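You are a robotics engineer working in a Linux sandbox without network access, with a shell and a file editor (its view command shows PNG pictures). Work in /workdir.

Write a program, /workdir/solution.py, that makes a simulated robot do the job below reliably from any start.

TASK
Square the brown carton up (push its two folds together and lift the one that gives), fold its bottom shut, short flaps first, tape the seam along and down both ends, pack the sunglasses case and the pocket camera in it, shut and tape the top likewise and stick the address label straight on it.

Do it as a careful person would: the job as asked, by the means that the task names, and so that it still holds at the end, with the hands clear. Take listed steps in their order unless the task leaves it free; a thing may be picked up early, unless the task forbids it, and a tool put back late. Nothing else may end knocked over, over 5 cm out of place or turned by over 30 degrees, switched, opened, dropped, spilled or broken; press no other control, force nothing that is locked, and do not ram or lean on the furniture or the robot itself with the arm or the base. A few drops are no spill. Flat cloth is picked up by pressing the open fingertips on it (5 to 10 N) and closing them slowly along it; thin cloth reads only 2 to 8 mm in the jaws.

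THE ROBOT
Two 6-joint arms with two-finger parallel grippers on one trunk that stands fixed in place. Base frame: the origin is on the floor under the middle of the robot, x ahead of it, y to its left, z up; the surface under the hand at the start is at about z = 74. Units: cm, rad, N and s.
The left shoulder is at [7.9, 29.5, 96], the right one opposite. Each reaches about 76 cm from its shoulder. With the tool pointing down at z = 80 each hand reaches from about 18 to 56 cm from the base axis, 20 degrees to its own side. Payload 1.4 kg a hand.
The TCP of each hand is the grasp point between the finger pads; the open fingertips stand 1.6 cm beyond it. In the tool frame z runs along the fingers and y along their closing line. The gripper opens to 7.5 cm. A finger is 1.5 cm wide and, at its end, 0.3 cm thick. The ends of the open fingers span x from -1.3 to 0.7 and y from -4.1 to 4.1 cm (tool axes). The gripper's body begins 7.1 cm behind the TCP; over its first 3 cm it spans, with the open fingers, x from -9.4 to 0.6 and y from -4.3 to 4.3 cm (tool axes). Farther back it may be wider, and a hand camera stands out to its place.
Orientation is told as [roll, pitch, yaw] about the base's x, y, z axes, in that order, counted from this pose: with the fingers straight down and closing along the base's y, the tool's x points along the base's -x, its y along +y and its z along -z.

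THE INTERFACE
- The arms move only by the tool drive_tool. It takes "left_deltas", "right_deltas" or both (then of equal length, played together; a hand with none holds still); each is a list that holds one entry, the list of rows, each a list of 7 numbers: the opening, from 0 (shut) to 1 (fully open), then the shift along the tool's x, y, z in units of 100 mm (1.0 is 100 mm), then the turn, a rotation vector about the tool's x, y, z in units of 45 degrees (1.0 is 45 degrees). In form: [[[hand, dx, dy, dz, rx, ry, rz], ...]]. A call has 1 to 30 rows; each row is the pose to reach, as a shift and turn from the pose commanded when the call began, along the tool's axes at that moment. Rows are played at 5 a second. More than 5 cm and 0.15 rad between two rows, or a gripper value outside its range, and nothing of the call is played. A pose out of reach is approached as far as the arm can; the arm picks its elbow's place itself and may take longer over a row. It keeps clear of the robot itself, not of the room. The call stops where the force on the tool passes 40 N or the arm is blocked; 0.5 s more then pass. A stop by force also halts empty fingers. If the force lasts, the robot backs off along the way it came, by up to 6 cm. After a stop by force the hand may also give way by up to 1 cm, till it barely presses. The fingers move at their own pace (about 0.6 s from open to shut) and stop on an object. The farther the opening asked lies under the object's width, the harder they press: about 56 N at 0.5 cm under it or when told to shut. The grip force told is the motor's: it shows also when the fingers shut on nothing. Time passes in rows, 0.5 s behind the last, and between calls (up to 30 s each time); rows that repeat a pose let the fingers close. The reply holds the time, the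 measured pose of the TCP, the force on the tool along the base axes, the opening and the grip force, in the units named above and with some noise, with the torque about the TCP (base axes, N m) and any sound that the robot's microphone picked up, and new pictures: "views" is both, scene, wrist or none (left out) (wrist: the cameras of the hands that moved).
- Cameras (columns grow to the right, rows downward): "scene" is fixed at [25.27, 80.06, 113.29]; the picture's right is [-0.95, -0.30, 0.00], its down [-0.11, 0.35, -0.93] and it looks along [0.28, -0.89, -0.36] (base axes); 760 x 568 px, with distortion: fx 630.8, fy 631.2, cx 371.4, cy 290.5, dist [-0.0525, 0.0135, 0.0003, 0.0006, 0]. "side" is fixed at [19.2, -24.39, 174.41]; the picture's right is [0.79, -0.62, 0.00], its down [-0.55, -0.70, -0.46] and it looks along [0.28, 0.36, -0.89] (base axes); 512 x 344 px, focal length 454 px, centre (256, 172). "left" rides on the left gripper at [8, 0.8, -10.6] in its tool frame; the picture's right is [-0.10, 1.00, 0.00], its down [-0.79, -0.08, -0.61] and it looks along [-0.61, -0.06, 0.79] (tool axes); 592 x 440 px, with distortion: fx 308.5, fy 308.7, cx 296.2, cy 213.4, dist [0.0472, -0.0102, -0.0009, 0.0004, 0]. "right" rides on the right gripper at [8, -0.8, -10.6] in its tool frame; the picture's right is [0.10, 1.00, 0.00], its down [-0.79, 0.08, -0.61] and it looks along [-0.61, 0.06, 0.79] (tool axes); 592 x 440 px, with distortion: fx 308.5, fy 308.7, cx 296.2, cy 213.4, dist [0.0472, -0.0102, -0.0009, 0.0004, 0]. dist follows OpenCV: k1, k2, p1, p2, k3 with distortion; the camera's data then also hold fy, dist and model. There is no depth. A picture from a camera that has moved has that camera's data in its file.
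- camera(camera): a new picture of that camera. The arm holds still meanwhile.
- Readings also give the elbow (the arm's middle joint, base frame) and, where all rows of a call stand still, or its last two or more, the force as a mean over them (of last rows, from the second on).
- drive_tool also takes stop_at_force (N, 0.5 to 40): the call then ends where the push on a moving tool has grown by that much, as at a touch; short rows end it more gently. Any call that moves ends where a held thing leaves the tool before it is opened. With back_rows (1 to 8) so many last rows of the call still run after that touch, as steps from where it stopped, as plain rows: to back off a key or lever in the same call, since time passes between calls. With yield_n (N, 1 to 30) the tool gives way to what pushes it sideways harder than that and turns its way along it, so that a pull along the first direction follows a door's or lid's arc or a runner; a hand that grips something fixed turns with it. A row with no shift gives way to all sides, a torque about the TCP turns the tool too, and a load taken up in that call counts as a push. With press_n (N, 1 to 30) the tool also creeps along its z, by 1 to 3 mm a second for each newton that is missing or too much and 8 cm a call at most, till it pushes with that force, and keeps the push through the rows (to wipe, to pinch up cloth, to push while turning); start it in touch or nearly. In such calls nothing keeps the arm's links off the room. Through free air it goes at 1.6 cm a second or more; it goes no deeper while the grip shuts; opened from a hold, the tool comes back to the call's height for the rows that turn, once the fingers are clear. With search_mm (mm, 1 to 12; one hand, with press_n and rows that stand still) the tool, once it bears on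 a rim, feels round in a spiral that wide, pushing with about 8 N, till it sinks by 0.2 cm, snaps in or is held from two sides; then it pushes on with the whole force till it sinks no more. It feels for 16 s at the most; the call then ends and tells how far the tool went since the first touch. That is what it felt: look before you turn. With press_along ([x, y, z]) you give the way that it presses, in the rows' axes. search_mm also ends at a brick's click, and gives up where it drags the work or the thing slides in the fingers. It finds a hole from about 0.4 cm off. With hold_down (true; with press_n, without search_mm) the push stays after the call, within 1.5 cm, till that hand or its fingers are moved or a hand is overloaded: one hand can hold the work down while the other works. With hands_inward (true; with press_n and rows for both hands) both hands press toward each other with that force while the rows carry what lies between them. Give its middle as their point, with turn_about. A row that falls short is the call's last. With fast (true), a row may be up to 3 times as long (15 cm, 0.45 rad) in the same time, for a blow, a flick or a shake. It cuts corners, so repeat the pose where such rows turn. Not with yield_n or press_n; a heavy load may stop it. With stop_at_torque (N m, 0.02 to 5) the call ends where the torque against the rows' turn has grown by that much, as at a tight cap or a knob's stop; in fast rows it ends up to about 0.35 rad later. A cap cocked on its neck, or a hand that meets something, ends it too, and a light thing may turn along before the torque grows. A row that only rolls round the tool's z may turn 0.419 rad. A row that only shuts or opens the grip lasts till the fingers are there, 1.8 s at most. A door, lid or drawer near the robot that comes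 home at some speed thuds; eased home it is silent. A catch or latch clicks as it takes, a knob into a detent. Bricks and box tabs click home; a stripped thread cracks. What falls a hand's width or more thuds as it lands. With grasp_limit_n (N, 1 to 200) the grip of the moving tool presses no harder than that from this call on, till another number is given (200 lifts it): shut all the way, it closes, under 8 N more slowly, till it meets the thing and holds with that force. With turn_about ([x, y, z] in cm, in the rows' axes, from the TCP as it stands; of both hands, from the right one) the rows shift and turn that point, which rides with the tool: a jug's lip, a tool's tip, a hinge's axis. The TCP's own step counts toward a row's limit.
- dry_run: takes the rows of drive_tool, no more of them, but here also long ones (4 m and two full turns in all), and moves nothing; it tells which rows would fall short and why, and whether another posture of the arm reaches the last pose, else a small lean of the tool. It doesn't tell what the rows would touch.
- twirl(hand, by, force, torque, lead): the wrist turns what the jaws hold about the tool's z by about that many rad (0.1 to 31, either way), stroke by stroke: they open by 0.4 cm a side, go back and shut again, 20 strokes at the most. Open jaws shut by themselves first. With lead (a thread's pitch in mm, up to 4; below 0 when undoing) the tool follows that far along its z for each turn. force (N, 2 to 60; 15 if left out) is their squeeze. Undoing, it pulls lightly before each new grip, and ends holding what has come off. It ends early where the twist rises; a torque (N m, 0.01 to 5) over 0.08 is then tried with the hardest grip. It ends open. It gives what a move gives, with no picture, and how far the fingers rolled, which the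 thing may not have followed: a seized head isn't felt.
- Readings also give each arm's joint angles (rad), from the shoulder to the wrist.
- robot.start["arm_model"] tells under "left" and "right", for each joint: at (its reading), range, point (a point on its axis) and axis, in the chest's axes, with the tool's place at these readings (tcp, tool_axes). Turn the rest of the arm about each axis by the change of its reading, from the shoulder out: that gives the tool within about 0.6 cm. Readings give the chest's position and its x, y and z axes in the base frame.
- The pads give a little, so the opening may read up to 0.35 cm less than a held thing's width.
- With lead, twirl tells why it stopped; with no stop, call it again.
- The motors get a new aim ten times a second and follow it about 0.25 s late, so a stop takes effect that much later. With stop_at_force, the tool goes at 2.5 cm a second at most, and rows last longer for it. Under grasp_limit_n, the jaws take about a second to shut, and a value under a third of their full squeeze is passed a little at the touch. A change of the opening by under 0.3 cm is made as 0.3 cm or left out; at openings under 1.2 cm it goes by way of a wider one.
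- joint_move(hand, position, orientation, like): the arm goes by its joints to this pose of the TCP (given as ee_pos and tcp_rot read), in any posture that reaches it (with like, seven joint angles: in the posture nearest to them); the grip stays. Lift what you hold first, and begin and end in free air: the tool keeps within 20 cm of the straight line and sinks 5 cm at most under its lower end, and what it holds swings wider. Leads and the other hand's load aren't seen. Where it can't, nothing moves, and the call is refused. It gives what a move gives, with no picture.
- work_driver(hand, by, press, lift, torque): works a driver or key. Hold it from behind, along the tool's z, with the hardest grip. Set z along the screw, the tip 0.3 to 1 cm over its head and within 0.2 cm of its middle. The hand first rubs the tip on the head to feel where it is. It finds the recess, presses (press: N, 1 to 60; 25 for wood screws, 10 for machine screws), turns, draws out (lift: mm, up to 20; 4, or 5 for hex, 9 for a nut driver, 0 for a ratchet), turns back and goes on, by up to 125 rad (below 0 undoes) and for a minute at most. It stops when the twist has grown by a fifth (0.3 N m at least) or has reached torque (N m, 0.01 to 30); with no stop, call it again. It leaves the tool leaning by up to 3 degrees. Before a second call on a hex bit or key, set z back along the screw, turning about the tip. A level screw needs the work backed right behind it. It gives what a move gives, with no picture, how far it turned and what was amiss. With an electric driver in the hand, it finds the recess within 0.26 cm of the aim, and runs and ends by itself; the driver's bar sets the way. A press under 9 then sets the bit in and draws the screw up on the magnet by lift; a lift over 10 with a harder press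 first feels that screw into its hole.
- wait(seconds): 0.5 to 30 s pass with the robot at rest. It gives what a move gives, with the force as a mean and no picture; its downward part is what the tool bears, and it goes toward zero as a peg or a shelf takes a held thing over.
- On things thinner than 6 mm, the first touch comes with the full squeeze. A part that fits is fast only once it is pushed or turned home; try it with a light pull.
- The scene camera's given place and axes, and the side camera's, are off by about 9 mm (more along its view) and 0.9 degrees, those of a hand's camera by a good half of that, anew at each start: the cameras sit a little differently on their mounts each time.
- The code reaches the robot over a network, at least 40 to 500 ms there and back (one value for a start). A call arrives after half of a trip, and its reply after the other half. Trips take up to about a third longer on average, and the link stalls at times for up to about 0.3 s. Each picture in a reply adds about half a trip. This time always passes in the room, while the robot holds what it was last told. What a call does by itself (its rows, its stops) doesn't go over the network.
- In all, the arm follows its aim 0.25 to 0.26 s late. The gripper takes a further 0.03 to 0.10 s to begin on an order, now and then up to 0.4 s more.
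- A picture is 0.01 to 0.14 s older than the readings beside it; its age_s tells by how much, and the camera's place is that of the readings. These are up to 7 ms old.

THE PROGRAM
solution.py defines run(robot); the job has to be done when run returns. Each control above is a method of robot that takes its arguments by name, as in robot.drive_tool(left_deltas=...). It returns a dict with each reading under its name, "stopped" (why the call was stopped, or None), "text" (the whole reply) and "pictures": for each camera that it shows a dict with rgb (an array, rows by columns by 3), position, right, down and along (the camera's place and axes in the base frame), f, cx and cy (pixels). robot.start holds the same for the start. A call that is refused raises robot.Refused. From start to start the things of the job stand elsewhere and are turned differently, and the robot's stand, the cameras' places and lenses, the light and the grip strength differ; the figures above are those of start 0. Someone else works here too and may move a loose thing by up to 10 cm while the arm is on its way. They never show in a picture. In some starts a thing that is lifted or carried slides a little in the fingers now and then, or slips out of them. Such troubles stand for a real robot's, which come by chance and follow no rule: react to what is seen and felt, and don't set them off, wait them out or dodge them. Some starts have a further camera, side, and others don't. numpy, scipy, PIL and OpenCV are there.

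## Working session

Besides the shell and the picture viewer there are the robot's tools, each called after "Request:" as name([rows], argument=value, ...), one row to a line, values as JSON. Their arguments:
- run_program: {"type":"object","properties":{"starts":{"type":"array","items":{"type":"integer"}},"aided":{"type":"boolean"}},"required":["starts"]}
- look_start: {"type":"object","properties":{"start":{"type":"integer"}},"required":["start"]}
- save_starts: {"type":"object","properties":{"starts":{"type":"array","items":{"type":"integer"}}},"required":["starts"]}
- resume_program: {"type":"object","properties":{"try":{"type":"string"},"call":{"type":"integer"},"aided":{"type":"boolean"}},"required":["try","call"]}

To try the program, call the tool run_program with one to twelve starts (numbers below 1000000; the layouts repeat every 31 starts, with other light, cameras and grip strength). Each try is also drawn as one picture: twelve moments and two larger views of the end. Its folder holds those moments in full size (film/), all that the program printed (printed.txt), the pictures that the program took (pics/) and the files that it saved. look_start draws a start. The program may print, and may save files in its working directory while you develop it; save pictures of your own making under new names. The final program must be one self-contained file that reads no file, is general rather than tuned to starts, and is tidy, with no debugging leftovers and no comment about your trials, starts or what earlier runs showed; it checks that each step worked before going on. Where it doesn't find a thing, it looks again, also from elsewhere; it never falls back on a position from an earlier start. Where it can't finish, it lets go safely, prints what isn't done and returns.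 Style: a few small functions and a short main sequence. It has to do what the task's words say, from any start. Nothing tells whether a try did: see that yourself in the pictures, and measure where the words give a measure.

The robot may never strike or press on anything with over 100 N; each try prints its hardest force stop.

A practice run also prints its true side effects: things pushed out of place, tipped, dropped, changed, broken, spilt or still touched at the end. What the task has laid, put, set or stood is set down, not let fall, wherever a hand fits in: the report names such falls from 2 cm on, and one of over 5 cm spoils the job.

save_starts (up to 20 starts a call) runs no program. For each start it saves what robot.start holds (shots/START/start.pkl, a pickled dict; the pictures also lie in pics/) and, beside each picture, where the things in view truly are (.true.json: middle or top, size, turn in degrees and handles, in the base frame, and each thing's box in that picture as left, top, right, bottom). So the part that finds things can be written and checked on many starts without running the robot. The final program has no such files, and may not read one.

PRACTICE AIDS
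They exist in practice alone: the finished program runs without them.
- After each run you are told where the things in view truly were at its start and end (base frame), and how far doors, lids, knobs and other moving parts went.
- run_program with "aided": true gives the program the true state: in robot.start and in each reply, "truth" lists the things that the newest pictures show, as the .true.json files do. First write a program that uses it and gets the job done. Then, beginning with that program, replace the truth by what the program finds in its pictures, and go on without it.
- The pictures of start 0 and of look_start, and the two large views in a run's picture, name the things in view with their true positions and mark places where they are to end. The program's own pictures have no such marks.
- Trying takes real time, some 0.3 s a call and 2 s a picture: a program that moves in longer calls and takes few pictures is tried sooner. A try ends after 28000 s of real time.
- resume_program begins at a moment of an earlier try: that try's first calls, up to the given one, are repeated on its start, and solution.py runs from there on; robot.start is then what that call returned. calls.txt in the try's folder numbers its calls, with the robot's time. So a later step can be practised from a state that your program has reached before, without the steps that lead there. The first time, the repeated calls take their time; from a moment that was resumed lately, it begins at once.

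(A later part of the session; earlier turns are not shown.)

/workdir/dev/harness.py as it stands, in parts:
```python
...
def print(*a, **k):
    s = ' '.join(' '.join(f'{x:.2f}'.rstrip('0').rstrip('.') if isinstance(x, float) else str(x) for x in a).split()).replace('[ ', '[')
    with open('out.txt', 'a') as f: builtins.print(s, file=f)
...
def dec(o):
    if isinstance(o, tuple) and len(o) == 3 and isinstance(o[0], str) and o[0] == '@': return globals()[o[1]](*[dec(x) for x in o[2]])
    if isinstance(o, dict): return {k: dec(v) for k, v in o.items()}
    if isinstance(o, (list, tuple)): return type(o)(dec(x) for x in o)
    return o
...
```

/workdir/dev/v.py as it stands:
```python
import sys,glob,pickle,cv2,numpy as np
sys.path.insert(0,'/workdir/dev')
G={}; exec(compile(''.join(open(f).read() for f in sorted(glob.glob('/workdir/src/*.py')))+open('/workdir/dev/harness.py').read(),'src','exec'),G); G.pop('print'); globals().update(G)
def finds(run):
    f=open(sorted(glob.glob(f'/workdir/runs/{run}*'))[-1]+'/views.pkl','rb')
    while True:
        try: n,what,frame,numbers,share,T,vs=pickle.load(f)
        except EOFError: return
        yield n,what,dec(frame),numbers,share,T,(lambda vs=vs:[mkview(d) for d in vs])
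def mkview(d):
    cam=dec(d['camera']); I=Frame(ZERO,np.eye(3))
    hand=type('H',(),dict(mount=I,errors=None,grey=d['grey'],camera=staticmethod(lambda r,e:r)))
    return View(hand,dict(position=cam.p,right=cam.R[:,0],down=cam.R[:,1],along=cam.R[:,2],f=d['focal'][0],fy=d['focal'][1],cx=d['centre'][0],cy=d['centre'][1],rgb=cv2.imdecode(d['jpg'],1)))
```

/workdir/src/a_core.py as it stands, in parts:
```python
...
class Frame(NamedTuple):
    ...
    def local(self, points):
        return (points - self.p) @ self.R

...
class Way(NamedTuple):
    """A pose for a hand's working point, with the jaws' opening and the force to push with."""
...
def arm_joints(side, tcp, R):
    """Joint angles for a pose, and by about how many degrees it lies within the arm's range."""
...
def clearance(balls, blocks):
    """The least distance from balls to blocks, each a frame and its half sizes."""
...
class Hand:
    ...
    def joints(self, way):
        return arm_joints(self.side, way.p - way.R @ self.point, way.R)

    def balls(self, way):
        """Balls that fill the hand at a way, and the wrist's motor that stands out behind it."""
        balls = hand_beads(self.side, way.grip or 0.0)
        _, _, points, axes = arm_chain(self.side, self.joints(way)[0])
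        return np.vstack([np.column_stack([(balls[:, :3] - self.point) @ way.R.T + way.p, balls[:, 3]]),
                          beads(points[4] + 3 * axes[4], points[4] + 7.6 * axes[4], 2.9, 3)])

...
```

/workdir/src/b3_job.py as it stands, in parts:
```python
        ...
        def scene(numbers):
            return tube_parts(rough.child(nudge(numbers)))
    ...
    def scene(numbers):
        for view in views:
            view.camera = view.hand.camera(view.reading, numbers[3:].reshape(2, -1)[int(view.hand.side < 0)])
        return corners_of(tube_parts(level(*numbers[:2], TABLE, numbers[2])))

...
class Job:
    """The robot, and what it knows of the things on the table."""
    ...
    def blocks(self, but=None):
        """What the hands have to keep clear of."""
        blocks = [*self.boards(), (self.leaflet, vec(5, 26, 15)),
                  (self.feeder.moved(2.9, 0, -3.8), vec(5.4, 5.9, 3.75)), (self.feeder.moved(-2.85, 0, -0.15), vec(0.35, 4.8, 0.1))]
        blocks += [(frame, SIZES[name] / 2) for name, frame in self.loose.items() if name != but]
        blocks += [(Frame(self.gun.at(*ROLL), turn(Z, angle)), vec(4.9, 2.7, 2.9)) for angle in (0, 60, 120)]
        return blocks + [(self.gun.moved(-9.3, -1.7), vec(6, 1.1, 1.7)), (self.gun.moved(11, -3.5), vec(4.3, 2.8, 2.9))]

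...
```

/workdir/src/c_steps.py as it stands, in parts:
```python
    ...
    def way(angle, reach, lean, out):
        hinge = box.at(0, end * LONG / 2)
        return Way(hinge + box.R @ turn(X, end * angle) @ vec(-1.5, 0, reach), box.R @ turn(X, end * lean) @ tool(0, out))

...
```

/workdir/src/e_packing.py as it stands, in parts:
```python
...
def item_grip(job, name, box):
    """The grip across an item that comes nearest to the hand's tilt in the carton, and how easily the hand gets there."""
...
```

```bash
cd /workdir && cat dev/harness.py
```

```text
# ======== dev harness
import builtins, pickle, base64, traceback
np.set_printoptions(precision=1, suppress=True, linewidth=250)
RESUME = None
QUIET = ()
def print(*a, **k):
    s = ' '.join(' '.join(f'{x:.2f}'.rstrip('0').rstrip('.') if isinstance(x, float) else str(x) for x in a).split()).replace('[ ', '[')
    with open('out.txt', 'a') as f: builtins.print(s, file=f)
def enc(o):
    if isinstance(o, tuple) and hasattr(o, '_fields'): return ('@', type(o).__name__, [enc(x) for x in o])
    if isinstance(o, dict): return {k: enc(v) for k, v in o.items()}
    if isinstance(o, (list, tuple)): return type(o)(enc(x) for x in o)
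    return o
def dec(o):
    if isinstance(o, tuple) and len(o) == 3 and isinstance(o[0], str) and o[0] == '@': return globals()[o[1]](*[dec(x) for x in o[2]])
    if isinstance(o, dict): return {k: dec(v) for k, v in o.items()}
    if isinstance(o, (list, tuple)): return type(o)(dec(x) for x in o)
    return o
_call = Rig.call
def call(self, name, **kw):
    r = _call(self, name, **kw); self.n += 1
    self.T.update({t['name']: t for t in r.get('truth') or []}); self.fresh = {t['name'] for t in r.get('truth') or []}
    if r.get('stopped') or 'out of reach' in r['text']: print(f'[{self.n}] STOP', r.get('stopped'), [l[:150] for l in r['text'].split('\n') if 'out of reach' in l])
    if r.get('heard') and r['heard'] != 'rip': print(f'[{self.n}] heard', r['heard'])
    if 'left_ee_pos' in r: self.last = r
    if not MOCK:
        with open('replies.pkl', 'ab') as f: pickle.dump((self.n, {k: v for k, v in r.items() if k != 'pictures'}), f)
        job = self.job
        with open('state.pkl', 'ab') as f: pickle.dump((self.n, enc(dict(T=self.T, hands=[{k: v for k, v in vars(h).items() if k != 'rig'} for h in self.hands], job={k: v for k, v in vars(job).items() if k not in ('rig', 'pictures')}))), f)
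    return r
Rig.call = call; Rig.n = 0; Rig.last = {}; Rig.fresh = (); Rig.T = {}; MOCK = False
def brief(T):
    c = T.get('brown carton'); o = []
    if c: o.append(f"C{c['centre']}y{c['yaw']:.0f}t{c['tilt']}".replace(' ', ''))
    for n, t in sorted(T.items()):
        if 'now' in t and abs(t['now']) > 0.5 and n.split()[2:] not in (['back', 'wall'], ['right', 'wall']): o.append(''.join(w[0] for w in n.split()[2:]) + f"={t['now']:.0f}")
    return ' '.join(o)
def note(self, tag, *a):
    g = self.rig
    if MOCK or tag in QUIET: return
    if tag == 'roll': return print(f'[{g.n}]', *a, gunerr(g), brief(g.T).split()[0], 'RIP' * ('rip' in (g.last.get('heard') or '')))
    print(f'[{g.n}]', tag, *a, *[f"{h.name[0].upper()}{h.p}e{h.way.p - h.p}" + (f'w{h.opening}' if h.way.grip == 0 and h.opening > 0.05 else '') for h in g.hands if not (resting(h) or h.aside)], gunerr(g), brief(g.T), 'RIP' * ('rip' in (g.last.get('heard') or '')))
def gunerr(g):
    h = g.left
    if norm(h.point) < 10 or 'blue tape gun' not in g.fresh: return ''
    return f"g{np.array(g.T['blue tape gun']['centre']) - (h.p - h.R @ GUN_AXES @ ROLLER)}"
def wall(T, k): return np.array(T['brown carton' + k]['centre'])
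NAMES = {'case': 'sunglasses case', 'camera': 'pocket camera', 'label': 'address label', 'tape gun': 'blue tape gun'}
def true_frame(T, what):
    if what in NAMES: t = T[NAMES[what]]; return level(*t['centre'], t['yaw'] + 90 * (what != 'tape gun'))
    if what == 'tray': return true_frame(T, 'case').moved(4.5)
    if what == 'lying carton': t = T['brown carton']; return level(*t['centre'], t['yaw'] + 90)
    if abs(wall(T, '')[2] - wall(T, ' back wall')[2]) > 7: return level(*(wall(T, '') + wall(T, ' back wall')) / 2, wrap(T['brown carton']['yaw'] + 90, 180))
    a, b = wall(T, ' left wall'), wall(T, ' right wall'); return level(*(a + b) / 2, wrap(heading(a - b) - 90, 180))
class TrueJob(Job):
    note = note
    def __init__(s, robot):
        pic = dict(position=[0, 0, 0], right=X, down=Y, along=Z)
        fake = type('F', (), dict(start=dict(pictures=dict(left=pic, right=pic), **{n + k: v for n in ('left', 'right') for k, v in (('_ee_pos', [30, 0, 100]), ('_tcp_rot', [0, 0, 0]), ('_gripper_width', 7.5))})))
        Job.__init__(s, fake if RESUME else robot); s.rig.robot = robot; s.rig.job = s; s.rig.T = {t['name']: t for t in robot.start.get('truth') or []}; s.gauge = ZERO; s.done = 0
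        if RESUME:
            s.rig.n, st = min(pickle.loads(base64.b64decode(RESUME)), key=lambda r: abs(r[0] - robot.start['clock']))[1]; st = dec(st); s.rig.T = {**st['T'], **s.rig.T}; vars(s).update(st['job'])
            for h, d in zip(s.rig.hands, st['hands']): vars(h).update(d)
    def seen(s, what, frame, numbers, share, views, model):
        try:
            t = true_frame(s.rig.T, what)
            if what == 'lying carton' and not s.gauge.any(): s.gauge = frame.p - t.p
            err = f'err{(frame.p - t.p - s.gauge)[:2]}{wrap(frame.yaw - t.yaw, 180):.0f}'
        except KeyError: err = ''
        if 'seen' not in QUIET or share < 0.6: print(f'[{s.rig.n}] seen', what, frame.p[:2], round(frame.yaw), np.round(numbers) if len(numbers) else '', f'q{share * 100:.0f}', err)
        ims = []
        for v in views:
            P = model(frame, *numbers); E = v.edges(P, 3); im = v.rgb.copy()
            for p, w in zip(v.project(E.mix @ corners_of(P)), E.weight): cv2.circle(im, tuple(np.int32(np.clip(p, -999, 999) * 16).tolist()), 22, (0, 255, 0) if w > 0 else (255, 0, 0), -1, cv2.LINE_AA, 4)
            ims.append(im)
        with open('views.pkl', 'ab') as f: pickle.dump((s.rig.n, what, enc(frame), numbers, share, dict(s.rig.T), [dict(jpg=cv2.imencode('.png', v.rgb)[1], camera=enc(v.camera), focal=v.focal, centre=v.centre, grey=v.hand.grey) for v in views]), f)
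        cv2.imwrite(f'seen_{s.rig.n:03}.jpg', np.hstack(ims)[:, :, ::-1])
    def where(s, name): return s.rig.T.get(NAMES[name], {}).get('centre', '')
    def lab(s):
        t = s.rig.T.get('address label'); return f"{t['centre']} y{t['yaw']} t{t['tilt']} {t.get('foot_top_z')}" if t else ''
    def snap(s, *names):
        for c in names: s.rig.call('camera', camera=c)
def run(robot):
    job = TrueJob(robot)
    try: experiment(job)
    except Exception: print(' | '.join(traceback.format_exc().split('\n')[-7:][::-1]))
def step(job, f, *a):
    f(job, *a); job.note('== ' + f.__name__)
```

```bash
cd /workdir && ls runs/074_start31/seen_47* runs/074_start31/seen_49* runs/074_start54/seen_45* runs/074_start41/seen_48*; cat dev/sv; dev/sv 0.9 074_start31:474 074_start54:455; ls runs/074_start41/film | head -20
```

```text
runs/074_start31/seen_470.jpg
runs/074_start31/seen_474.jpg
runs/074_start31/seen_490.jpg
runs/074_start31/seen_493.jpg
runs/074_start31/seen_497.jpg
runs/074_start41/seen_480.jpg
runs/074_start54/seen_451.jpg
runs/074_start54/seen_455.jpg
#!/usr/bin/env python3
# sv scale run:n run:n ... -> tmp/m.png (views of seen_n.jpg, upper 340 rows)
import sys,glob,cv2,numpy as np
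ims=[]
for a in sys.argv[2:]:
    r,n=a.split(':'); im=cv2.imread(sorted(glob.glob(f'/workdir/runs/{r}*'))[-1]+f'/seen_{int(n):03}.jpg'); ims+=[im[:340,k:k+592] for k in range(0,im.shape[1],592)]
c=3 if len(ims)!=4 and len(ims)<10 else 4 if len(ims)>4 else 2; ims+=[ims[0]*0]*(-len(ims)%c); s=float(sys.argv[1])
cv2.imwrite('/workdir/tmp/m.png',cv2.resize(np.vstack([np.hstack(ims[i:i+c]) for i in range(0,len(ims),c)]),None,fx=s,fy=s,interpolation=cv2.INTER_AREA))
00_0s.png
01_35s.png
02_73s.png
03_119s.png
04_166s.png
05_246s.png
06_308s.png
07_440s.png
08_625s.png
09_773s.png
10_905s.png
11_1005s.png
```

View /workdir/tmp/m.png

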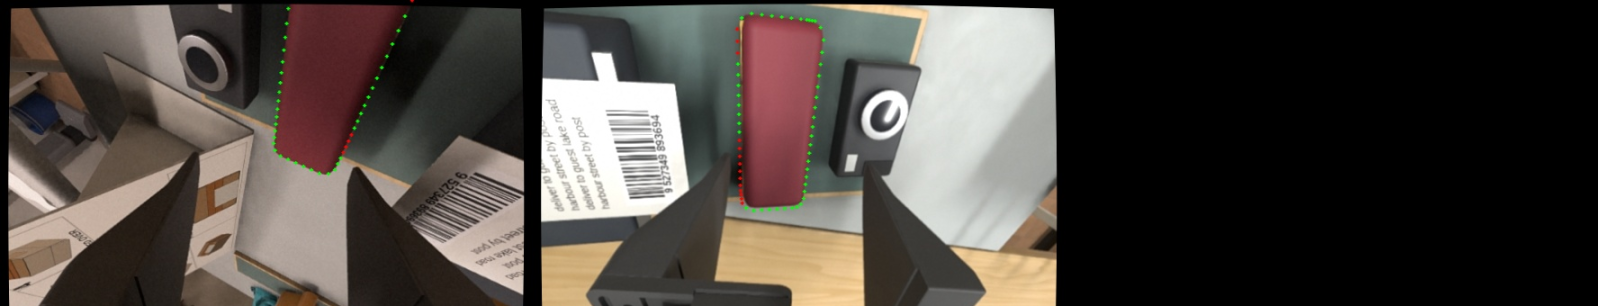

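```bash
cd /workdir && cat dev/g7.py dev/h2.py; cat dev/mk; dev/tr 074_start31 472 478 "sunglasses case" "pocket camera" "address label" | cut -c1-330; dev/tr 074_start54 453 460 "sunglasses case" "pocket camera" "address label"| cut -c1-330
```

```text
from v import *
import col
for n in (0,5,9,10,11,23):
    st=pickle.load(open(f'/workdir/shots/{n}/start.pkl','rb')); T=col.scene(n)['T']; job=Job(type('R',(),dict(start=st)))
    t=true_frame(T,'tray'); job.tray=level(*t.p[:2],74.6,t.yaw); job.loose=on_tray(job.tray); job.feeder=job.loose['label']; job.gun=job.gun_board=job.leaflet=level(0,200,0,0); h=job.rig.right
    print(n,'tray',job.tray.p,round(job.tray.yaw),'cam',job.loose['camera'].p)
    for name in ('case','camera'):
        w,e=item_grip(job,name,level(38,8,84.5,35)); B=job.loose[name].R.T@w.R
        print('  ',name,round(e,1),'z',B[:,2],'x',B[:,0],*h.joints(w.shifted(3*Z)),[round(clearance(h.balls(w),[b]),1) for b in job.blocks(name)[3:-5]])
        del job.loose[name]
from v import *
import itertools
pic = dict(position=[0, 0, 0], right=X, down=Y, along=Z)
fake = type('F', (), dict(start=dict(pictures=dict(left=pic, right=pic), **{n + k: v for n in ('left', 'right') for k, v in (('_ee_pos', [30, 0, 100]), ('_tcp_rot', [0, 0, 0]), ('_gripper_width', 7.5))})))
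h=Rig(fake).right
boxes=[level(x,y,z,yaw) for x,y in ((38.5,0),(40,5),(46,11)) for z in (91.1,84.5) for yaw in (-36,-49)]
R_=[]
for o in itertools.product((105,120,135,150,165),(25,35,45,55,65),(-75,-45,-30,-15,0,15,30)):
    r=[]
    for b in boxes:
        w=Way(b.at(5.7,0,0.45),b.R@tool(*o),0)
        c=h.command(w.pushing(-19*Z)); cw=Way(c.p+c.R@FINGERTIP,c.R,0)
        r.append((h.joints(w)[1],h.joints(cw)[1],clearance(h.balls(w),[(b.moved(0,-3,13),vec(2.9,22,12.3))]),clearance(h.balls(cw),[DECK]),clearance(h.balls(w)[:13],[(b.moved(z=-5),CARTON)])))
    r=np.array(r); R_.append((min(r[:,:2].min()/5,r[:,2:].min()),o,r.min(0)))
for s,o,r in sorted(R_,key=lambda a:-a[0])[:14]: print('%.1f'%s,o,r)
print([a for a in R_ if a[1]==(135,55,-75)])
import col
L=Rig(fake).left; L.point=ROLLER_IN_HAND
for o in [(122,60,-28),(120,52,-35),(125,60,-20),(120,60,-35),(135,65,-8)]:
    r=[]
    for b in boxes:
        w=Way(b.at(5.5,0,0.45),b.R@tool(*o),0); A,m=col.arm('right',w.p-w.R@FINGERTIP,w.R,0)
        best=(99,)
        for g in [(0,4,60),(-7,4,70),(-13.5,3.5,80),(-13.5,-4.5,80),(-9,1.15,75),(-3,1.15,62),(3,1.15,50)]:
            gw=gun_way(b,*g); B=np.vstack([col.arm('left',gw.p-gw.R@L.point,gw.R,2)[0],col.put(col.GUN,gw.p,gw.R@GUN_AXES)])
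            D=np.linalg.norm(A[:,None,:3]-B[None,:,:3],axis=2)-A[:,None,3]-B[None,:,3]; i,j=np.unravel_index(D.argmin(),D.shape)
            best=min(best,(round(D.min(),1),g,i-len(A),j-len(B)))
        r.append((*best,round(h.joints(w)[1])))
    print(o,min(r),min(x[-1] for x in r))
#!/usr/bin/env python3
# mk exp.py [run_prefix call]  -> solution.py (dev build)
import sys,glob,pickle,base64
s=''.join(open(f).read() for f in sorted(glob.glob('/workdir/src/*.py')))+open('/workdir/dev/harness.py').read()
def stream(run,name):
    f=open(sorted(glob.glob(f'/workdir/runs/{run}*'))[-1]+'/'+name,'rb')
    while True:
        try: yield pickle.load(f)
        except EOFError: return
if len(sys.argv)>2:
    L=[(next(r['clock'] for k,r in stream(run,'replies.pkl') if k==int(n)),next(st for st in stream(run,'state.pkl') if st[0]==int(n))) for run,n in zip(sys.argv[2::2],sys.argv[3::2])]
    s=s.replace('RESUME = None','RESUME = '+repr(base64.b64encode(pickle.dumps(L)).decode()))
import os
s=s.replace('QUIET = ()','QUIET = '+repr(tuple(os.environ.get('Q','').split(',')))+'; UNTIL = '+os.environ.get('U','0'))
compile(s,'s','exec')
open('/workdir/solution.py','w').write(s+open('/workdir/dev/'+sys.argv[1]).read())
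472 t784 L[ 26.8  35.2 108.2]F[-1 -1 -2]w7.5 R[ 63.5 -14.3 100. ]F[-1  0  0]w7.5 [43.2, 8.5, 79.2] -55.0 90 bbf=90 fbf=90 lbf=90 lw=88 rbf=90 ([64.2, -14.2, 77.1], 96.0, 0) ([72.4, -13.3, 76.9], 96.0, 0) ([52.4, -15.5, 82.7], 96.0, 0)  
473 t786 L[ 26.8  35.3 108.2]F[ 0  0 -1]w7.5 R[ 63.9 -14.1  86.1]F[-1  0  0]w7.5 [43.2, 8.5, 79.2] -55.0 90 bbf=90 fbf=90 lbf=90 lw=88 rbf=90 ([64.2, -14.2, 77.1], 96.0, 0) ([72.4, -13.3, 76.9], 96.0, 0) ([52.4, -15.5, 82.7], 96.0, 0)  
475 t788 L[ 26.8  35.3 108.2]F[-1  0 -1]w7.5 R[ 65.7 -14.1  80.9]F[6 2 4]w7.5 [43.2, 8.5, 79.2] -55.0 90 bbf=90 fbf=90 lbf=90 lw=88 rbf=90 ([64.8, -14.1, 77.1], 96.0, 0) ([72.4, -13.3, 76.9], 96.0, 0) ([52.4, -15.5, 82.7], 96.0, 0)  
476 t789 L[ 26.8  35.2 108.2]F[ 0  0 -1]w7.5 R[ 65.7 -14.1  80.9]F[3 0 3]w7.5 [43.2, 8.5, 79.2] -55.0 90 bbf=90 fbf=90 lbf=90 lw=88 rbf=90 ([64.8, -14.1, 77.1], 96.0, 0) ([72.4, -13.3, 76.9], 96.0, 0) ([52.4, -15.5, 82.7], 96.0, 0)  
477 t790 L[ 26.8  35.2 108.2]F[0 0 0]w7.5 R[ 65.7 -14.1  80.9]F[3 0 3]w7.5 [43.2, 8.5, 79.2] -55.0 90 bbf=90 fbf=90 lbf=90 lw=88 rbf=90 ([64.8, -14.1, 77.1], 96.0, 0) ([72.4, -13.3, 76.9], 96.0, 0) ([52.4, -15.5, 82.7], 96.0, 0)  
478 t791 L[ 26.8  35.2 108.2]F[0 0 0]w7.5 R[ 65.8 -13.8  80.9]F[1 0 0]w7.5 [43.2, 8.5, 79.2] -55.0 90 bbf=90 fbf=90 lbf=90 lw=88 rbf=90 ([64.8, -14.1, 77.1], 96.0, 0) ([72.4, -13.3, 76.9], 96.0, 0) ([52.4, -15.5, 82.7], 96.0, 0)  
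453 t766 L[ 26.2  35.3 108.2]F[ 0  0 -1]w7.5 R[ 55.8 -17.2  99.4]F[0 0 0]w7.5 [43.2, 5.9, 79.2] -56.0 90 bbf=90 fbf=90 lbf=90 lw=88 rbf=90 ([56.6, -16.9, 77.1], 104.0, 0) ([64.6, -14.9, 76.9], 104.0, 0) ([45.1, -19.8, 82.7], 104.0, 0)  
454 t768 L[ 26.2  35.3 108.2]F[-1 -2  1]w7.5 R[ 56.4 -17.1  85.9]F[0 0 0]w7.5 [43.2, 5.9, 79.2] -56.0 90 bbf=90 fbf=90 lbf=90 lw=88 rbf=90 ([56.6, -16.9, 77.1], 104.0, 0) ([64.6, -14.9, 76.9], 104.0, 0) ([45.1, -19.8, 82.7], 104.0, 0)  
456 t769 L[ 26.2  35.3 108.2]F[0 0 0]w7.5 R[ 56.8 -17.1  81. ]F[-1 -2  9]w7.5 [43.2, 5.9, 79.2] -56.0 90 bbf=90 fbf=90 lbf=90 lw=88 rbf=90 ([52.3, -18.0, 77.1], 103.0, 0) ([64.6, -14.9, 76.9], 104.0, 0) ([45.1, -19.8, 82.7], 104.0, 0)  
457 t770 L[ 26.3  35.2 108.1]F[0 0 0]w7.5 R[ 56.8 -17.1  81. ]F[ 0 -2  8]w7.5 [43.2, 5.9, 79.2] -56.0 90 bbf=90 fbf=90 lbf=90 lw=88 rbf=90 ([52.3, -18.0, 77.1], 103.0, 0) ([64.6, -14.9, 76.9], 104.0, 0) ([45.1, -19.8, 82.7], 104.0, 0)  
458 t772 L[ 26.3  35.2 108.1]F[0 0 1]w7.5 R[ 56.8 -17.1  81. ]F[ 0 -2  9]w7.5 [43.2, 5.9, 79.2] -56.0 90 bbf=90 fbf=90 lbf=90 lw=88 rbf=90 ([52.3, -18.0, 77.1], 103.0, 0) ([64.6, -14.9, 76.9], 104.0, 0) ([45.1, -19.8, 82.7], 104.0, 0)  
459 t773 L[ 26.3  35.2 108.1]F[0 0 1]w7.5 R[ 56.7 -17.1  81.2]F[-2  0  0]w7.5 [43.2, 5.9, 79.2] -56.0 90 bbf=90 fbf=90 lbf=90 lw=88 rbf=90 ([52.3, -18.0, 77.1], 103.0, 0) ([64.6, -14.9, 76.9], 104.0, 0) ([45.1, -19.8, 82.7], 104.0, 0)  
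460 t774 L[ 26.3  35.2 108.1]F[0 0 1]w7.5 R[ 56.7 -17.1  81.2]F[-2 -1  0]w7.5 [43.2, 5.9, 79.2] -56.0 90 bbf=90 fbf=90 lbf=90 lw=88 rbf=90 ([52.3, -18.0, 77.1], 103.0, 0) ([64.6, -14.9, 76.9], 104.0, 0) ([45.1, -19.8, 82.7], 104.0, 0)  
```

```bash
cd /workdir && python3 - <<'E'
import cv2,numpy as np,glob
ims=[]
for s in (0,23,10,9):
    f=glob.glob(f'shots/{s}/pics/*scene.png')[0]; ims.append(cv2.imread(f))
cv2.imwrite('tmp/m.png',np.vstack([np.hstack(ims[:2]),np.hstack(ims[2:])]))
E
```

```text
(no output)
```

View /workdir/tmp/m.png

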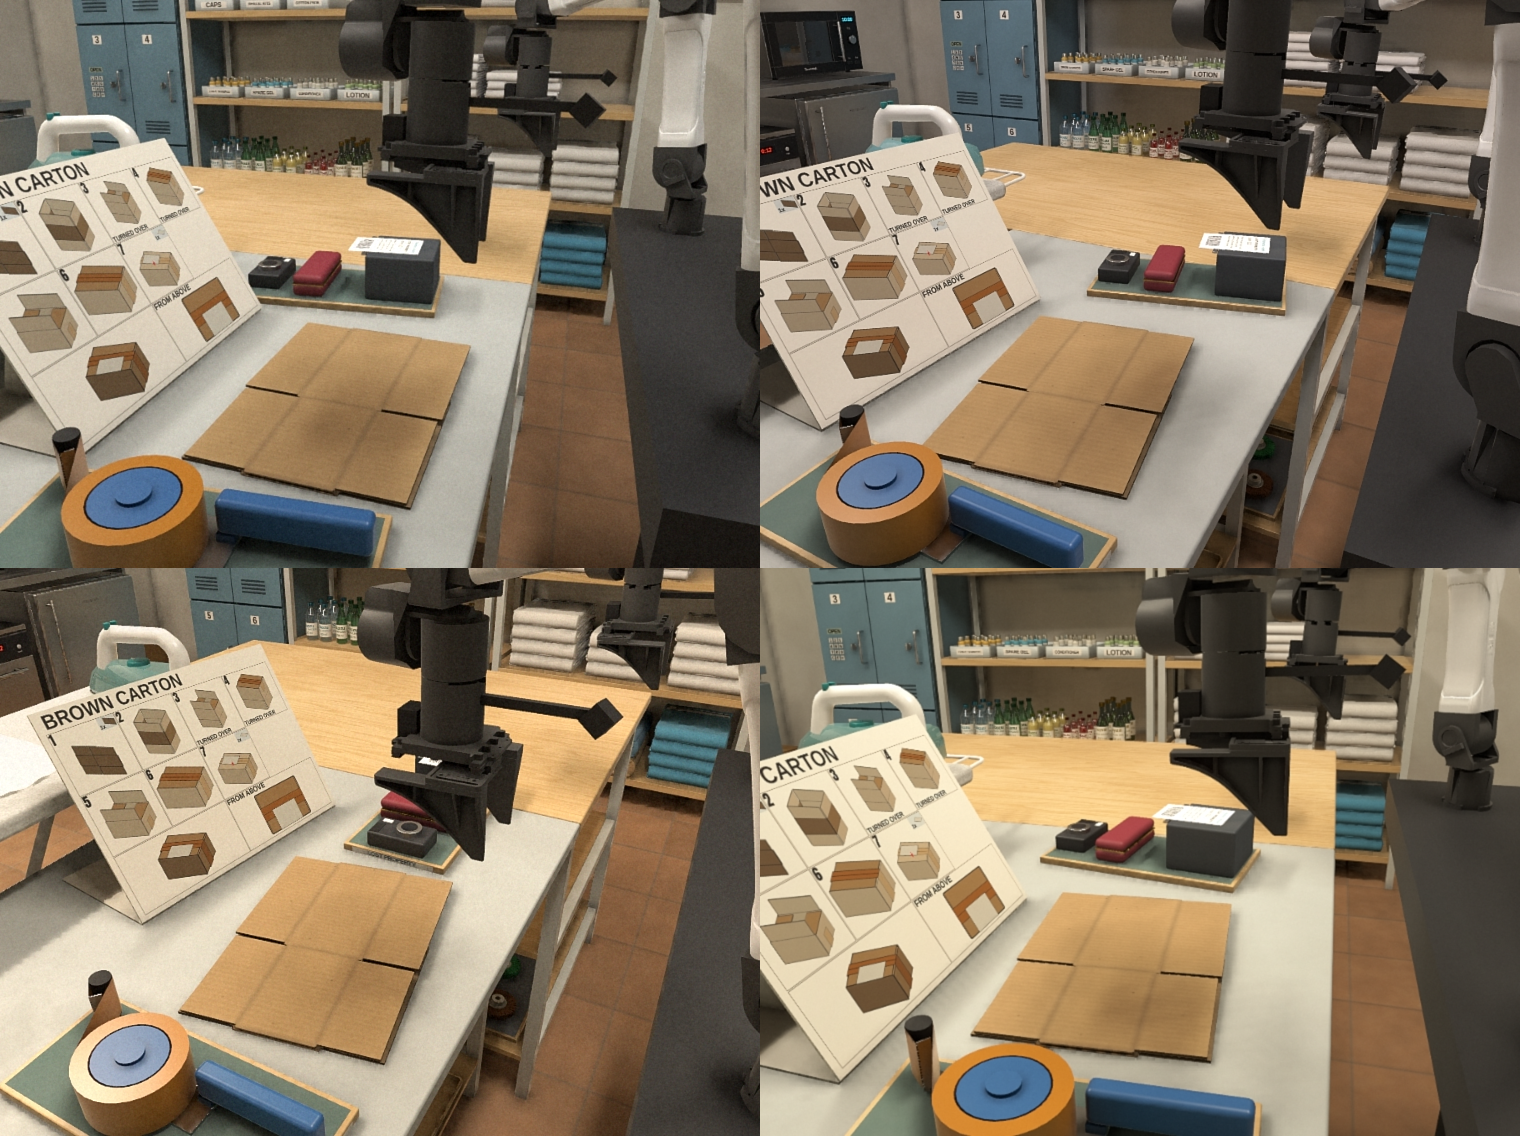

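```bash
cd /workdir && cat dev/v.py; ls runs/074_start54 | grep -v seen_; sed -n 1,60p dev/col.py; cat > dev/st.py <<'E'
from v import *
def stream(run,name):
    f=open(sorted(glob.glob(f'/workdir/runs/{run}*'))[-1]+'/'+name,'rb')
    while True:
        try: yield pickle.load(f)
        except EOFError: return
def load(run,n):
    pic = dict(position=[0, 0, 0], right=X, down=Y, along=Z)
    fake = type('F', (), dict(start=dict(pictures=dict(left=pic, right=pic), **{n + k: v for n in ('left', 'right') for k, v in (('_ee_pos', [30, 0, 100]), ('_tcp_rot', [0, 0, 0]), ('_gripper_width', 7.5))})))
    job=Job(fake); st=dec(next(s for k,s in stream(run,'state.pkl') if k==n)); vars(job).update(st['job']); job.T=st['T']; job.note=lambda *a: builtins.print(*a)
    for h,d in zip(job.rig.hands,st['hands']): vars(h).update(d)
    return job
E
cd dev && cat > g8.py <<'E'
from st import *
for run,n in (('074_start31',475),('074_start41',482),('074_start54',456)):
    job=load(run,n); h=job.rig.right; w,e=item_grip(job,'case',job.carton); it=job.loose['case']
    B=it.R.T@w.R; print(run,'ease',e,'z',B[:,2].round(2).tolist(),'x',B[:,0],'p',it.local(w.p),'now',it.local(h.p),(it.R.T@h.R)[:,2].round(2).tolist(),h.joints(w),'gauge',job.gauge)
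    print([round(clearance(h.balls(w),[b]),1) for b in job.blocks('case')], [round(clearance(h.balls(Way(h.p,h.R,7.5)),[b]),1) for b in job.blocks()], h.errors)
E
python3 g8.py
```

```text
import sys,glob,pickle,cv2,numpy as np
sys.path.insert(0,'/workdir/dev')
G={}; exec(compile(''.join(open(f).read() for f in sorted(glob.glob('/workdir/src/*.py')))+open('/workdir/dev/harness.py').read(),'src','exec'),G); G.pop('print'); globals().update(G)
def finds(run):
    f=open(sorted(glob.glob(f'/workdir/runs/{run}*'))[-1]+'/views.pkl','rb')
    while True:
        try: n,what,frame,numbers,share,T,vs=pickle.load(f)
        except EOFError: return
        yield n,what,dec(frame),numbers,share,T,(lambda vs=vs:[mkview(d) for d in vs])
def mkview(d):
    cam=dec(d['camera']); I=Frame(ZERO,np.eye(3))
    hand=type('H',(),dict(mount=I,errors=None,grey=d['grey'],camera=staticmethod(lambda r,e:r)))
    return View(hand,dict(position=cam.p,right=cam.R[:,0],down=cam.R[:,1],along=cam.R[:,2],f=d['focal'][0],fy=d['focal'][1],cx=d['centre'][0],cy=d['centre'][1],rgb=cv2.imdecode(d['jpg'],1)))
calls.txt
film
film.png
out.txt
pics
printed.txt
replies.pkl
solution.py
state.pkl
views.pkl
import numpy as np, json, glob, pickle
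exec(open('/workdir/dev/lib0.py').read().split('class Rig')[0])
SG = {'left': 1, 'right': -1}
LO = np.array([-2.583, -1.536, 0.035, -1.536, 0.035, -2.059]); HI = np.array([3.019, 2.059, 3.054, 1.536, 3.107, 2.059])
def ik(h, p, R):
    s = SG[h]; W = p + R @ [-4.4, 0, -16.6] - [6, 30 * s, 96]
    az = np.arctan2(W[1], W[0]); M = rodr(Z, -az) @ R @ R0
    pit = np.arctan2(M[0, 2], M[2, 2]); b = -np.arcsin(np.clip(M[1, 2], -1, 1)); c = np.arctan2(M[1, 0], M[1, 1])
    r = np.hypot(W[0], W[1]) - 2 + 7.4 * np.sin(pit); z = W[2] + 7.4 * np.cos(pit)
    cb = (r * r + z * z - 26.4 ** 2 - 25.23 ** 2) / (2 * 26.4 * 25.23); e = np.arccos(np.clip(cb, -1, 1))
    q2 = np.arctan2(r, z) - np.arctan2(25.23 * np.sin(e), 26.4 + 25.23 * np.cos(e)); q3 = e + 0.2402
    q = np.array([-s * az, q2, q3, pit + np.pi - q2 - q3, s * b + np.pi / 2, s * c])
    m = min(np.minimum(q - LO, HI - q).min(), (51.63 - np.hypot(r, z)) / 10)
    return q, m
def seg(a, b, r, n):
    return np.c_[np.linspace(a, b, n), np.full(n, r)]
def hand(s, w):
    o = [seg([-4.45, 0, -10], [-4.45, 0, -19], 3.0, 4), seg([1, 0.8 * s, -10], [8, 0.8 * s, -11], 0.8, 5), [[8.4, 0.8 * s, -11.2, 1.8]]]
    for y in (-1, 1):
        yy = y * max(3.0, 1.3 + w / 2)
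        o += [seg([-8, yy, -7], [-0.8, yy, -7], 1.7, 4), seg([-0.35, y * (w / 2 + 0.15), 1.1], [-0.5, y * (w / 2 + 0.7), -5], 0.7, 6), seg([-0.9, y * (w / 2 + 0.2), 0.8], [-8.4, y * (w / 2 + 0.7), -5.4], 0.7, 8)]
    return np.vstack(o + [seg([-8, 0, -7], [-0.8, 0, -7], 1.7, 4)])
def put(S, p, R): return np.c_[S[:, :3] @ R.T + p, S[:, 3]]
_H = {}
def arm(h, p, R, w=0.0):
    s = SG[h]; q, m = ik(h, p, R); A = rodr(Z, -s * q[0]); o = np.array([6, 30 * s, 96.])
    d = lambda a: A @ [np.sin(a), 0, np.cos(a)]
    sh = o + 2 * A[:, 0]; el = sh + 26.4 * d(q[1]); j4 = el + 25.23 * d(q[1] + q[2] - 0.2402); pit = q[1] + q[2] + q[3]; W = j4 + 7.4 * d(pit)
    k = j4 - 22 * d(q[1] + q[2])
    if (s, w) not in _H: _H[s, w] = hand(s, w)
    return np.vstack([put(_H[s, w], p, R), seg(sh, el, 3.8, 7), seg(k, j4, 3.3, 8), seg(W + 4 * d(pit - np.pi / 2), W + 8 * d(pit - np.pi / 2), 3.2, 2), [[*(j4 + 4 * d(pit - np.pi / 2) + 2 * d(pit)), 3.0]]]), m
GUN = np.vstack([seg([0, 0, -1.5], [0, 0, 1.5], 1.3, 3), seg([-1, 1.8, -1.7], [-1, 1.8, 1.7], 1.1, 3), seg([-2, 0.5, -2.2], [-6, 2, -2.2], 1.0, 3), seg([-18.5, 3.4, 0], [-28.3, 3.4, 0], 1.8, 6), [[-10.1, 6.1, 0, 2.9]]] +
                [[[-10.1 + 3.7 * np.cos(a), 6.1 + 3.7 * np.sin(a), w, 1.7]] for a in np.arange(0, 6.28, 0.6) for w in (-1.3, 1.3)])
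def gap(A, B):
    return (np.linalg.norm(A[:, None, :3] - B[None, :, :3], axis=2) - A[:, None, 3] - B[None, :, 3]).min()
def box_gap(A, c, Q, half):
    d = np.abs((A[:, :3] - c) @ Q) - half
    return (np.linalg.norm(np.maximum(d, 0), axis=1) + np.minimum(d.max(1), 0) - A[:, 3]).min()
def gun_frame(t, beta):
    t = unit(t); b = np.radians(beta); u = -np.cos(b) * t - np.sin(b) * Z; v = -np.sin(b) * t + np.cos(b) * Z
    return np.column_stack([u, v, np.cross(u, v)])
def gun_tool(alpha, ug=-7.0, deep=0.8):
    R = rot(Y, -alpha) @ R0
    return np.array([ug - 14.2, 3.4, 0.0]) + deep * R[:, 2], R @ rot(Z, 180)
def layout(n):
    T = {}
    for f in glob.glob(f'/workdir/shots/{n}/pics/*.true.json'):
        for t in json.load(open(f))['things']: T[t['name']] = t
    return T
def scene(n):
    T = layout(n)
    if 'brown carton' in T: c = np.array(T['brown carton']['centre']); yaw = T['brown carton']['yaw'] + 90
    else:
        w = T['brown carton back wall']; yaw = np.degrees(np.arctan2(-w['axis'][1], -w['axis'][0])); c = np.array(w['centre']) + rot(Z, yaw) @ [0, 14, 0]
    c[2] = 0; Q = rot(Z, yaw); P = lambda k: np.array([*T[k]['centre'][:2], 0.])
    A = rot(Z, T['sunglasses case']['yaw'] + 90); a = A[:, 0]
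    B = {'tray': (P('sunglasses case') + 3.5 * a + 74.6 * Z, A, np.array([16.5, 8.5, 0.6])), 'case': (P('sunglasses case') + 77.1 * Z, A, np.array([2.6, 7, 1.9])),
         'cam': (P('pocket camera') + 76.9 * Z, A, np.array([2.8, 4.8, 1.7])), 'feeder': (P('address label') + 1.2 * a + 79 * Z, A, np.array([7.2, 6, 3.8]))}
    return dict(c=c, Q=Q, yaw=yaw, B=B, T=T)
074_start31 ease -1.0968277573658725 z [-0.26, -0.34, -0.9] x [-0.1  0.9 -0.3] p [-0.1 -0.1 -0. ] now [-1.3 -0.4  1.8] [-0.3, -0.36, -0.89] (array([14. , 75.5, 15.9, 69.6, 17.3, 80.9]), np.float64(1.995022309636056)) gauge [-0.3  0.2 -0.2]
[np.float64(0.8), np.float64(49.5), np.float64(0.7), np.float64(1.5), np.float64(0.9), np.float64(0.9), np.float64(-0.3), np.float64(53.9), np.float64(51.7), np.float64(51.6), np.float64(62.7), np.float64(44.0)] [np.float64(2.5), np.float64(49.7), np.float64(0.5), np.float64(3.1), np.float64(2.5), np.float64(-0.2), np.float64(1.7), np.float64(1.2), np.float64(53.9), np.float64(51.7), np.float64(51.7), np.float64(62.8), np.float64(44.1)] [-0.1  0.1  0.3  0.8 -0.3 -3.   0.2 -0.  -0.  -0.5  0.   0.5 -0.4 -0.2  0. ]
074_start41 ease 0.6400000000000001 z [0.0, 0.19, -0.98] x [-0.  -1.  -0.2] p [ 0.   0.  -0.4] now [ 0.3 -0.2 -0.6] [0.02, 0.18, -0.98] (array([ 15.4,  68.2,  28.8,  72.2,  -2.5, -12.8]), np.float64(6.499726655138119)) gauge [-1.2 -0.6 -0.2]
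[np.float64(1.6), np.float64(48.9), np.float64(4.7), np.float64(3.6), np.float64(3.1), np.float64(1.0), np.float64(1.0), np.float64(54.0), np.float64(51.2), np.float64(51.2), np.float64(61.7), np.float64(43.5)] [np.float64(1.3), np.float64(48.8), np.float64(4.8), np.float64(3.6), np.float64(3.0), np.float64(0.5), np.float64(1.2), np.float64(0.9), np.float64(53.9), np.float64(51.2), np.float64(51.2), np.float64(61.7), np.float64(43.5)] [ 0.1  0.1  0.5  1.5 -3.7  0.3 -0.2  0.1  0.  -0.3 -0.2 -0.2 -0.2 -0.1 -0. ]
074_start54 ease 1.12 z [-0.14, -0.09, -0.99] x [ 0.  -1.   0.1] p [-0.  -0.  -0.2] now [-0.1  0.   2.2] [-0.14, -0.09, -0.99] (array([  7.5,  62.6,  42.1,  68.1,   6. , -82.7]), np.float64(13.749776269071333)) gauge [ 0.4  0.3 -0.2]
[np.float64(1.2), np.float64(51.6), np.float64(11.7), np.float64(2.5), np.float64(1.9), np.float64(0.9), np.float64(0.4), np.float64(55.9), np.float64(53.2), np.float64(53.2), np.float64(63.6), np.float64(45.5)] [np.float64(3.6), np.float64(52.4), np.float64(11.7), np.float64(4.0), np.float64(3.5), np.float64(1.1), np.float64(1.8), np.float64(1.1), np.float64(56.4), np.float64(53.7), np.float64(53.7), np.float64(64.2), np.float64(46.2)] [-0.1  0.1  0.1 -1.8 -0.3  0.7 -0.3 -0.1 -0.1 -0.   0.2 -0.9  0.1  0.1  0. ]
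```

```bash
cd /workdir/dev && cat > g9.py <<'E'
from st import *
for n,r in stream('074_start31','replies.pkl'):
    if 472<=n<=480 and 'right_ee_pos' in r:
        q=np.degrees(r['right_joint angles']); q[2]-=13.76; print(n,q,r['right_ee_pos'],r['right_tcp_rot'],r['right_contact_force'],r['right_torque'],[l[:200] for l in r['text'].split('\n') if 'reach' in l])
for n in (473,475):
    h=load('074_start31',n).rig.right; print(h.way.p,h.joints(h.way),h.sent[0],arm_joints(-1,*h.sent),h.bias)
T=load('074_start31',475).T
for k,t in T.items():
    if 'carton' not in k: print(k,t.get('centre'),t.get('size'),t.get('yaw'))
E
python3 g9.py; cd ..; sed -n 1,75p src/c_steps.py
```

```text
472 [ 14.5  40.7 -13.8  55.9  43.6  72.3 -83.4] [63.46, -14.27, 100.01] [-0.695, -0.311, 1.934] [-0.9, -0.1, -0.3] [-0.01, 0.04, -0.05] []
473 [ 14.5  53.7 -13.8  59.2  37.2  72.1 -83.7] [63.9, -14.11, 86.12] [-0.515, -0.325, 1.883] [-1.0, 0.3, -0.1] [-0.03, 0.01, -0.02] []
475 [ 14.1  74.1 -13.8  28.5  54.6  72.1 -84.3] [65.68, -14.07, 80.91] [-0.388, -0.327, 1.845] [5.5, 1.7, 4.5] [-0.1, 0.37, -0.01] []
476 [ 14.1  74.  -13.8  28.8  54.3  72.1 -84.3] [65.69, -14.07, 80.87] [-0.389, -0.326, 1.845] [2.9, 0.0, 3.1] [-0.1, 0.26, 0.03] []
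477 [ 14.1  74.  -13.8  28.8  54.3  72.1 -84.3] [65.69, -14.07, 80.87] [-0.389, -0.326, 1.845] [3.1, 0.1, 2.9] [-0.04, 0.21, 0.01] []
478 [ 14.3  79.9 -13.8  16.7  61.1  72.1 -84.2] [65.8, -13.82, 80.91] [-0.379, -0.326, 1.843] [0.9, 0.5, 0.2] [-0.01, 0.07, 0.06] ["right hand out of reach, approached as far as the arm can: row 2 (row 2: the arm can't take that pose from this posture; short by 0.9 cm and 0.0 rad)"]
479 [ 14.4  72.  -13.8  33.2  50.5  72.3 -84.1] [65.85, -13.71, 80.95] [-0.414, -0.323, 1.853] [7.3, 0.0, 3.1] [-0.11, 0.37, 0.04] []
480 [ 14.1  67.9 -13.8  34.5  55.4  72.3 -84.5] [64.53, -14.38, 83.62] [-0.377, -0.323, 1.843] [3.9, 0.8, -0.9] [0.0, -0.03, -0.01] []
[ 64.5 -14.2  84.1] (array([13.9, 55.1, 43.8, 52.2, 17.5, 80.9]), np.float64(14.877712585471244)) [ 64.3 -14.5  86. ] (array([14. , 54.5, 44.3, 51. , 17.8, 83.8]), np.float64(15.24362496925383)) [0. 0. 0.]
[ 64.5 -14.2  77.1] (array([14. , 75.5, 15.9, 69.6, 17.3, 80.9]), np.float64(1.995022309636056)) [ 65.  -14.8  78.9] (array([13.7, 76.5, 13.5, 69.9, 17.7, 84.3]), np.float64(1.4391570823115671)) [ 0.4 -0.3 -0.1]
sunglasses case [64.8, -14.1, 77.1] [14.0, 5.2, 3.8] 96.0
pocket camera [72.4, -13.3, 76.9] [9.6, 5.6, 3.4] 96.0
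address label [52.4, -15.5, 82.7] [7.6, 11.4, 0.0] 96.0
blue tape gun [45.8, 49.5, 78.1] [30.7, 12.5, 5.8] -57.0
label feeder [49.9, -15.8, 78.9] [12.0, 11.8, 7.5] 96.0
tape gun board [51.8, 46.6, 74.6] [15.0, 33.0, 1.2] -84.0
lost property board [59.7, -14.7, 74.6] [17.0, 33.0, 1.2] 96.0
teal t-shirt [50.0, 68.1, 77.5] None None

# ---------------------------------------------------------------- making up the carton

def rest_way(hand, swing=-40, lean=22):
    """Where a hand waits: swung in, with its camera on the work, or swung out of the other's way."""
    azimuth = swing * hand.side
    return Way(shoulder(hand.side) + turn(Z, azimuth) @ vec(22, 0, 2 + 0.4 * lean), tool(azimuth, lean), WIDE)


def resting(hand):
    return norm(hand.way.p - rest_way(hand).p) < 1


def above(hand, way, height):
    """A way raised to a height, and leaning out or in as far as the arm's reach needs there."""
    way = way.shifted(max(0, height - way.p[2]) * Z).pushing(ZERO)
    axis = np.cross(unit((way.p - shoulder(hand.side)) * (1, 1, 0)), Z)
    options = [(way._replace(R=turn(axis, angle) @ way.R),) for angle in sorted(range(-40, 70, 5), key=abs)]
    return easiest(options, lambda raised: hand.ease([raised]))[0]


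def withdraw(job, *hands, height=103):
    job.rig.move({hand: above(hand, hand.way, height) for hand in hands})
    job.rig.travel({hand: rest_way(hand) for hand in job.rig.hands if hand in hands or hand.aside})
    for hand in job.rig.hands:
        hand.aside = False


def approach(job, goals, height=103):
    """Bring hands over their goals and down to them, a resting hand making room."""
    plans = {hand: above(hand, way, height) for hand, way in goals.items()}
    for hand in job.rig.hands:
        hand.aside = hand not in goals and (hand.aside or resting(hand))
        if hand.aside:
            plans[hand] = rest_way(hand, 15)
    job.rig.travel(plans)
    job.rig.move(goals, hold=1, steer=0.8)


def get_clear(job):
    """Take the hands off whatever they touch or pinch, and back to where they rest."""
    busy = [hand for hand in job.rig.hands if not resting(hand)]
    for hand in busy:
        hand.back_off(ZERO)
        hand.set_jaws(min(hand.opening + 2.5, WIDE))
    for hand in busy:
        if hand.p[2] < 99:
            hand.back_off(2 * Z - 2 * hand.R[:, 2])
    if busy:
        withdraw(job, *busy)


def attempt(job, step, *arguments):
    """Do a step. Where it goes wrong, get clear and begin it anew, with a new look."""
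    for tries_left in (3, 2, 1, 0):
        try:
            return step(job, *arguments)
        except Trouble as trouble:
            print(f"{step.__name__}: {trouble}")
            job.note("TROUBLE")
            for _ in range(2):
                with contextlib.suppress(Trouble):
                    get_clear(job)
            if not tries_left:
                raise


def fold_way(hand, flat, x, lean, out, inset=0.0, higher=0.0):
    """The jaws so far open that, with the outer fingertip on the table, the inner one is level with a fold's crease."""
    fold, height = (LONG / 2, 0.42) if hand.side > 0 else (-LONG / 2 - SHORT, 0.6 + higher)
    spread = height / (sind(lean) * cosd(out))
    p = flat.at(x, fold + hand.side * (spread / 2 * cosd(lean) - inset), height / 2 + 0.15)
    return Way(p, flat.R @ turn(Y, -out) @ turn(X, -hand.side * lean) @ DOWN, spread - 0.6)
```

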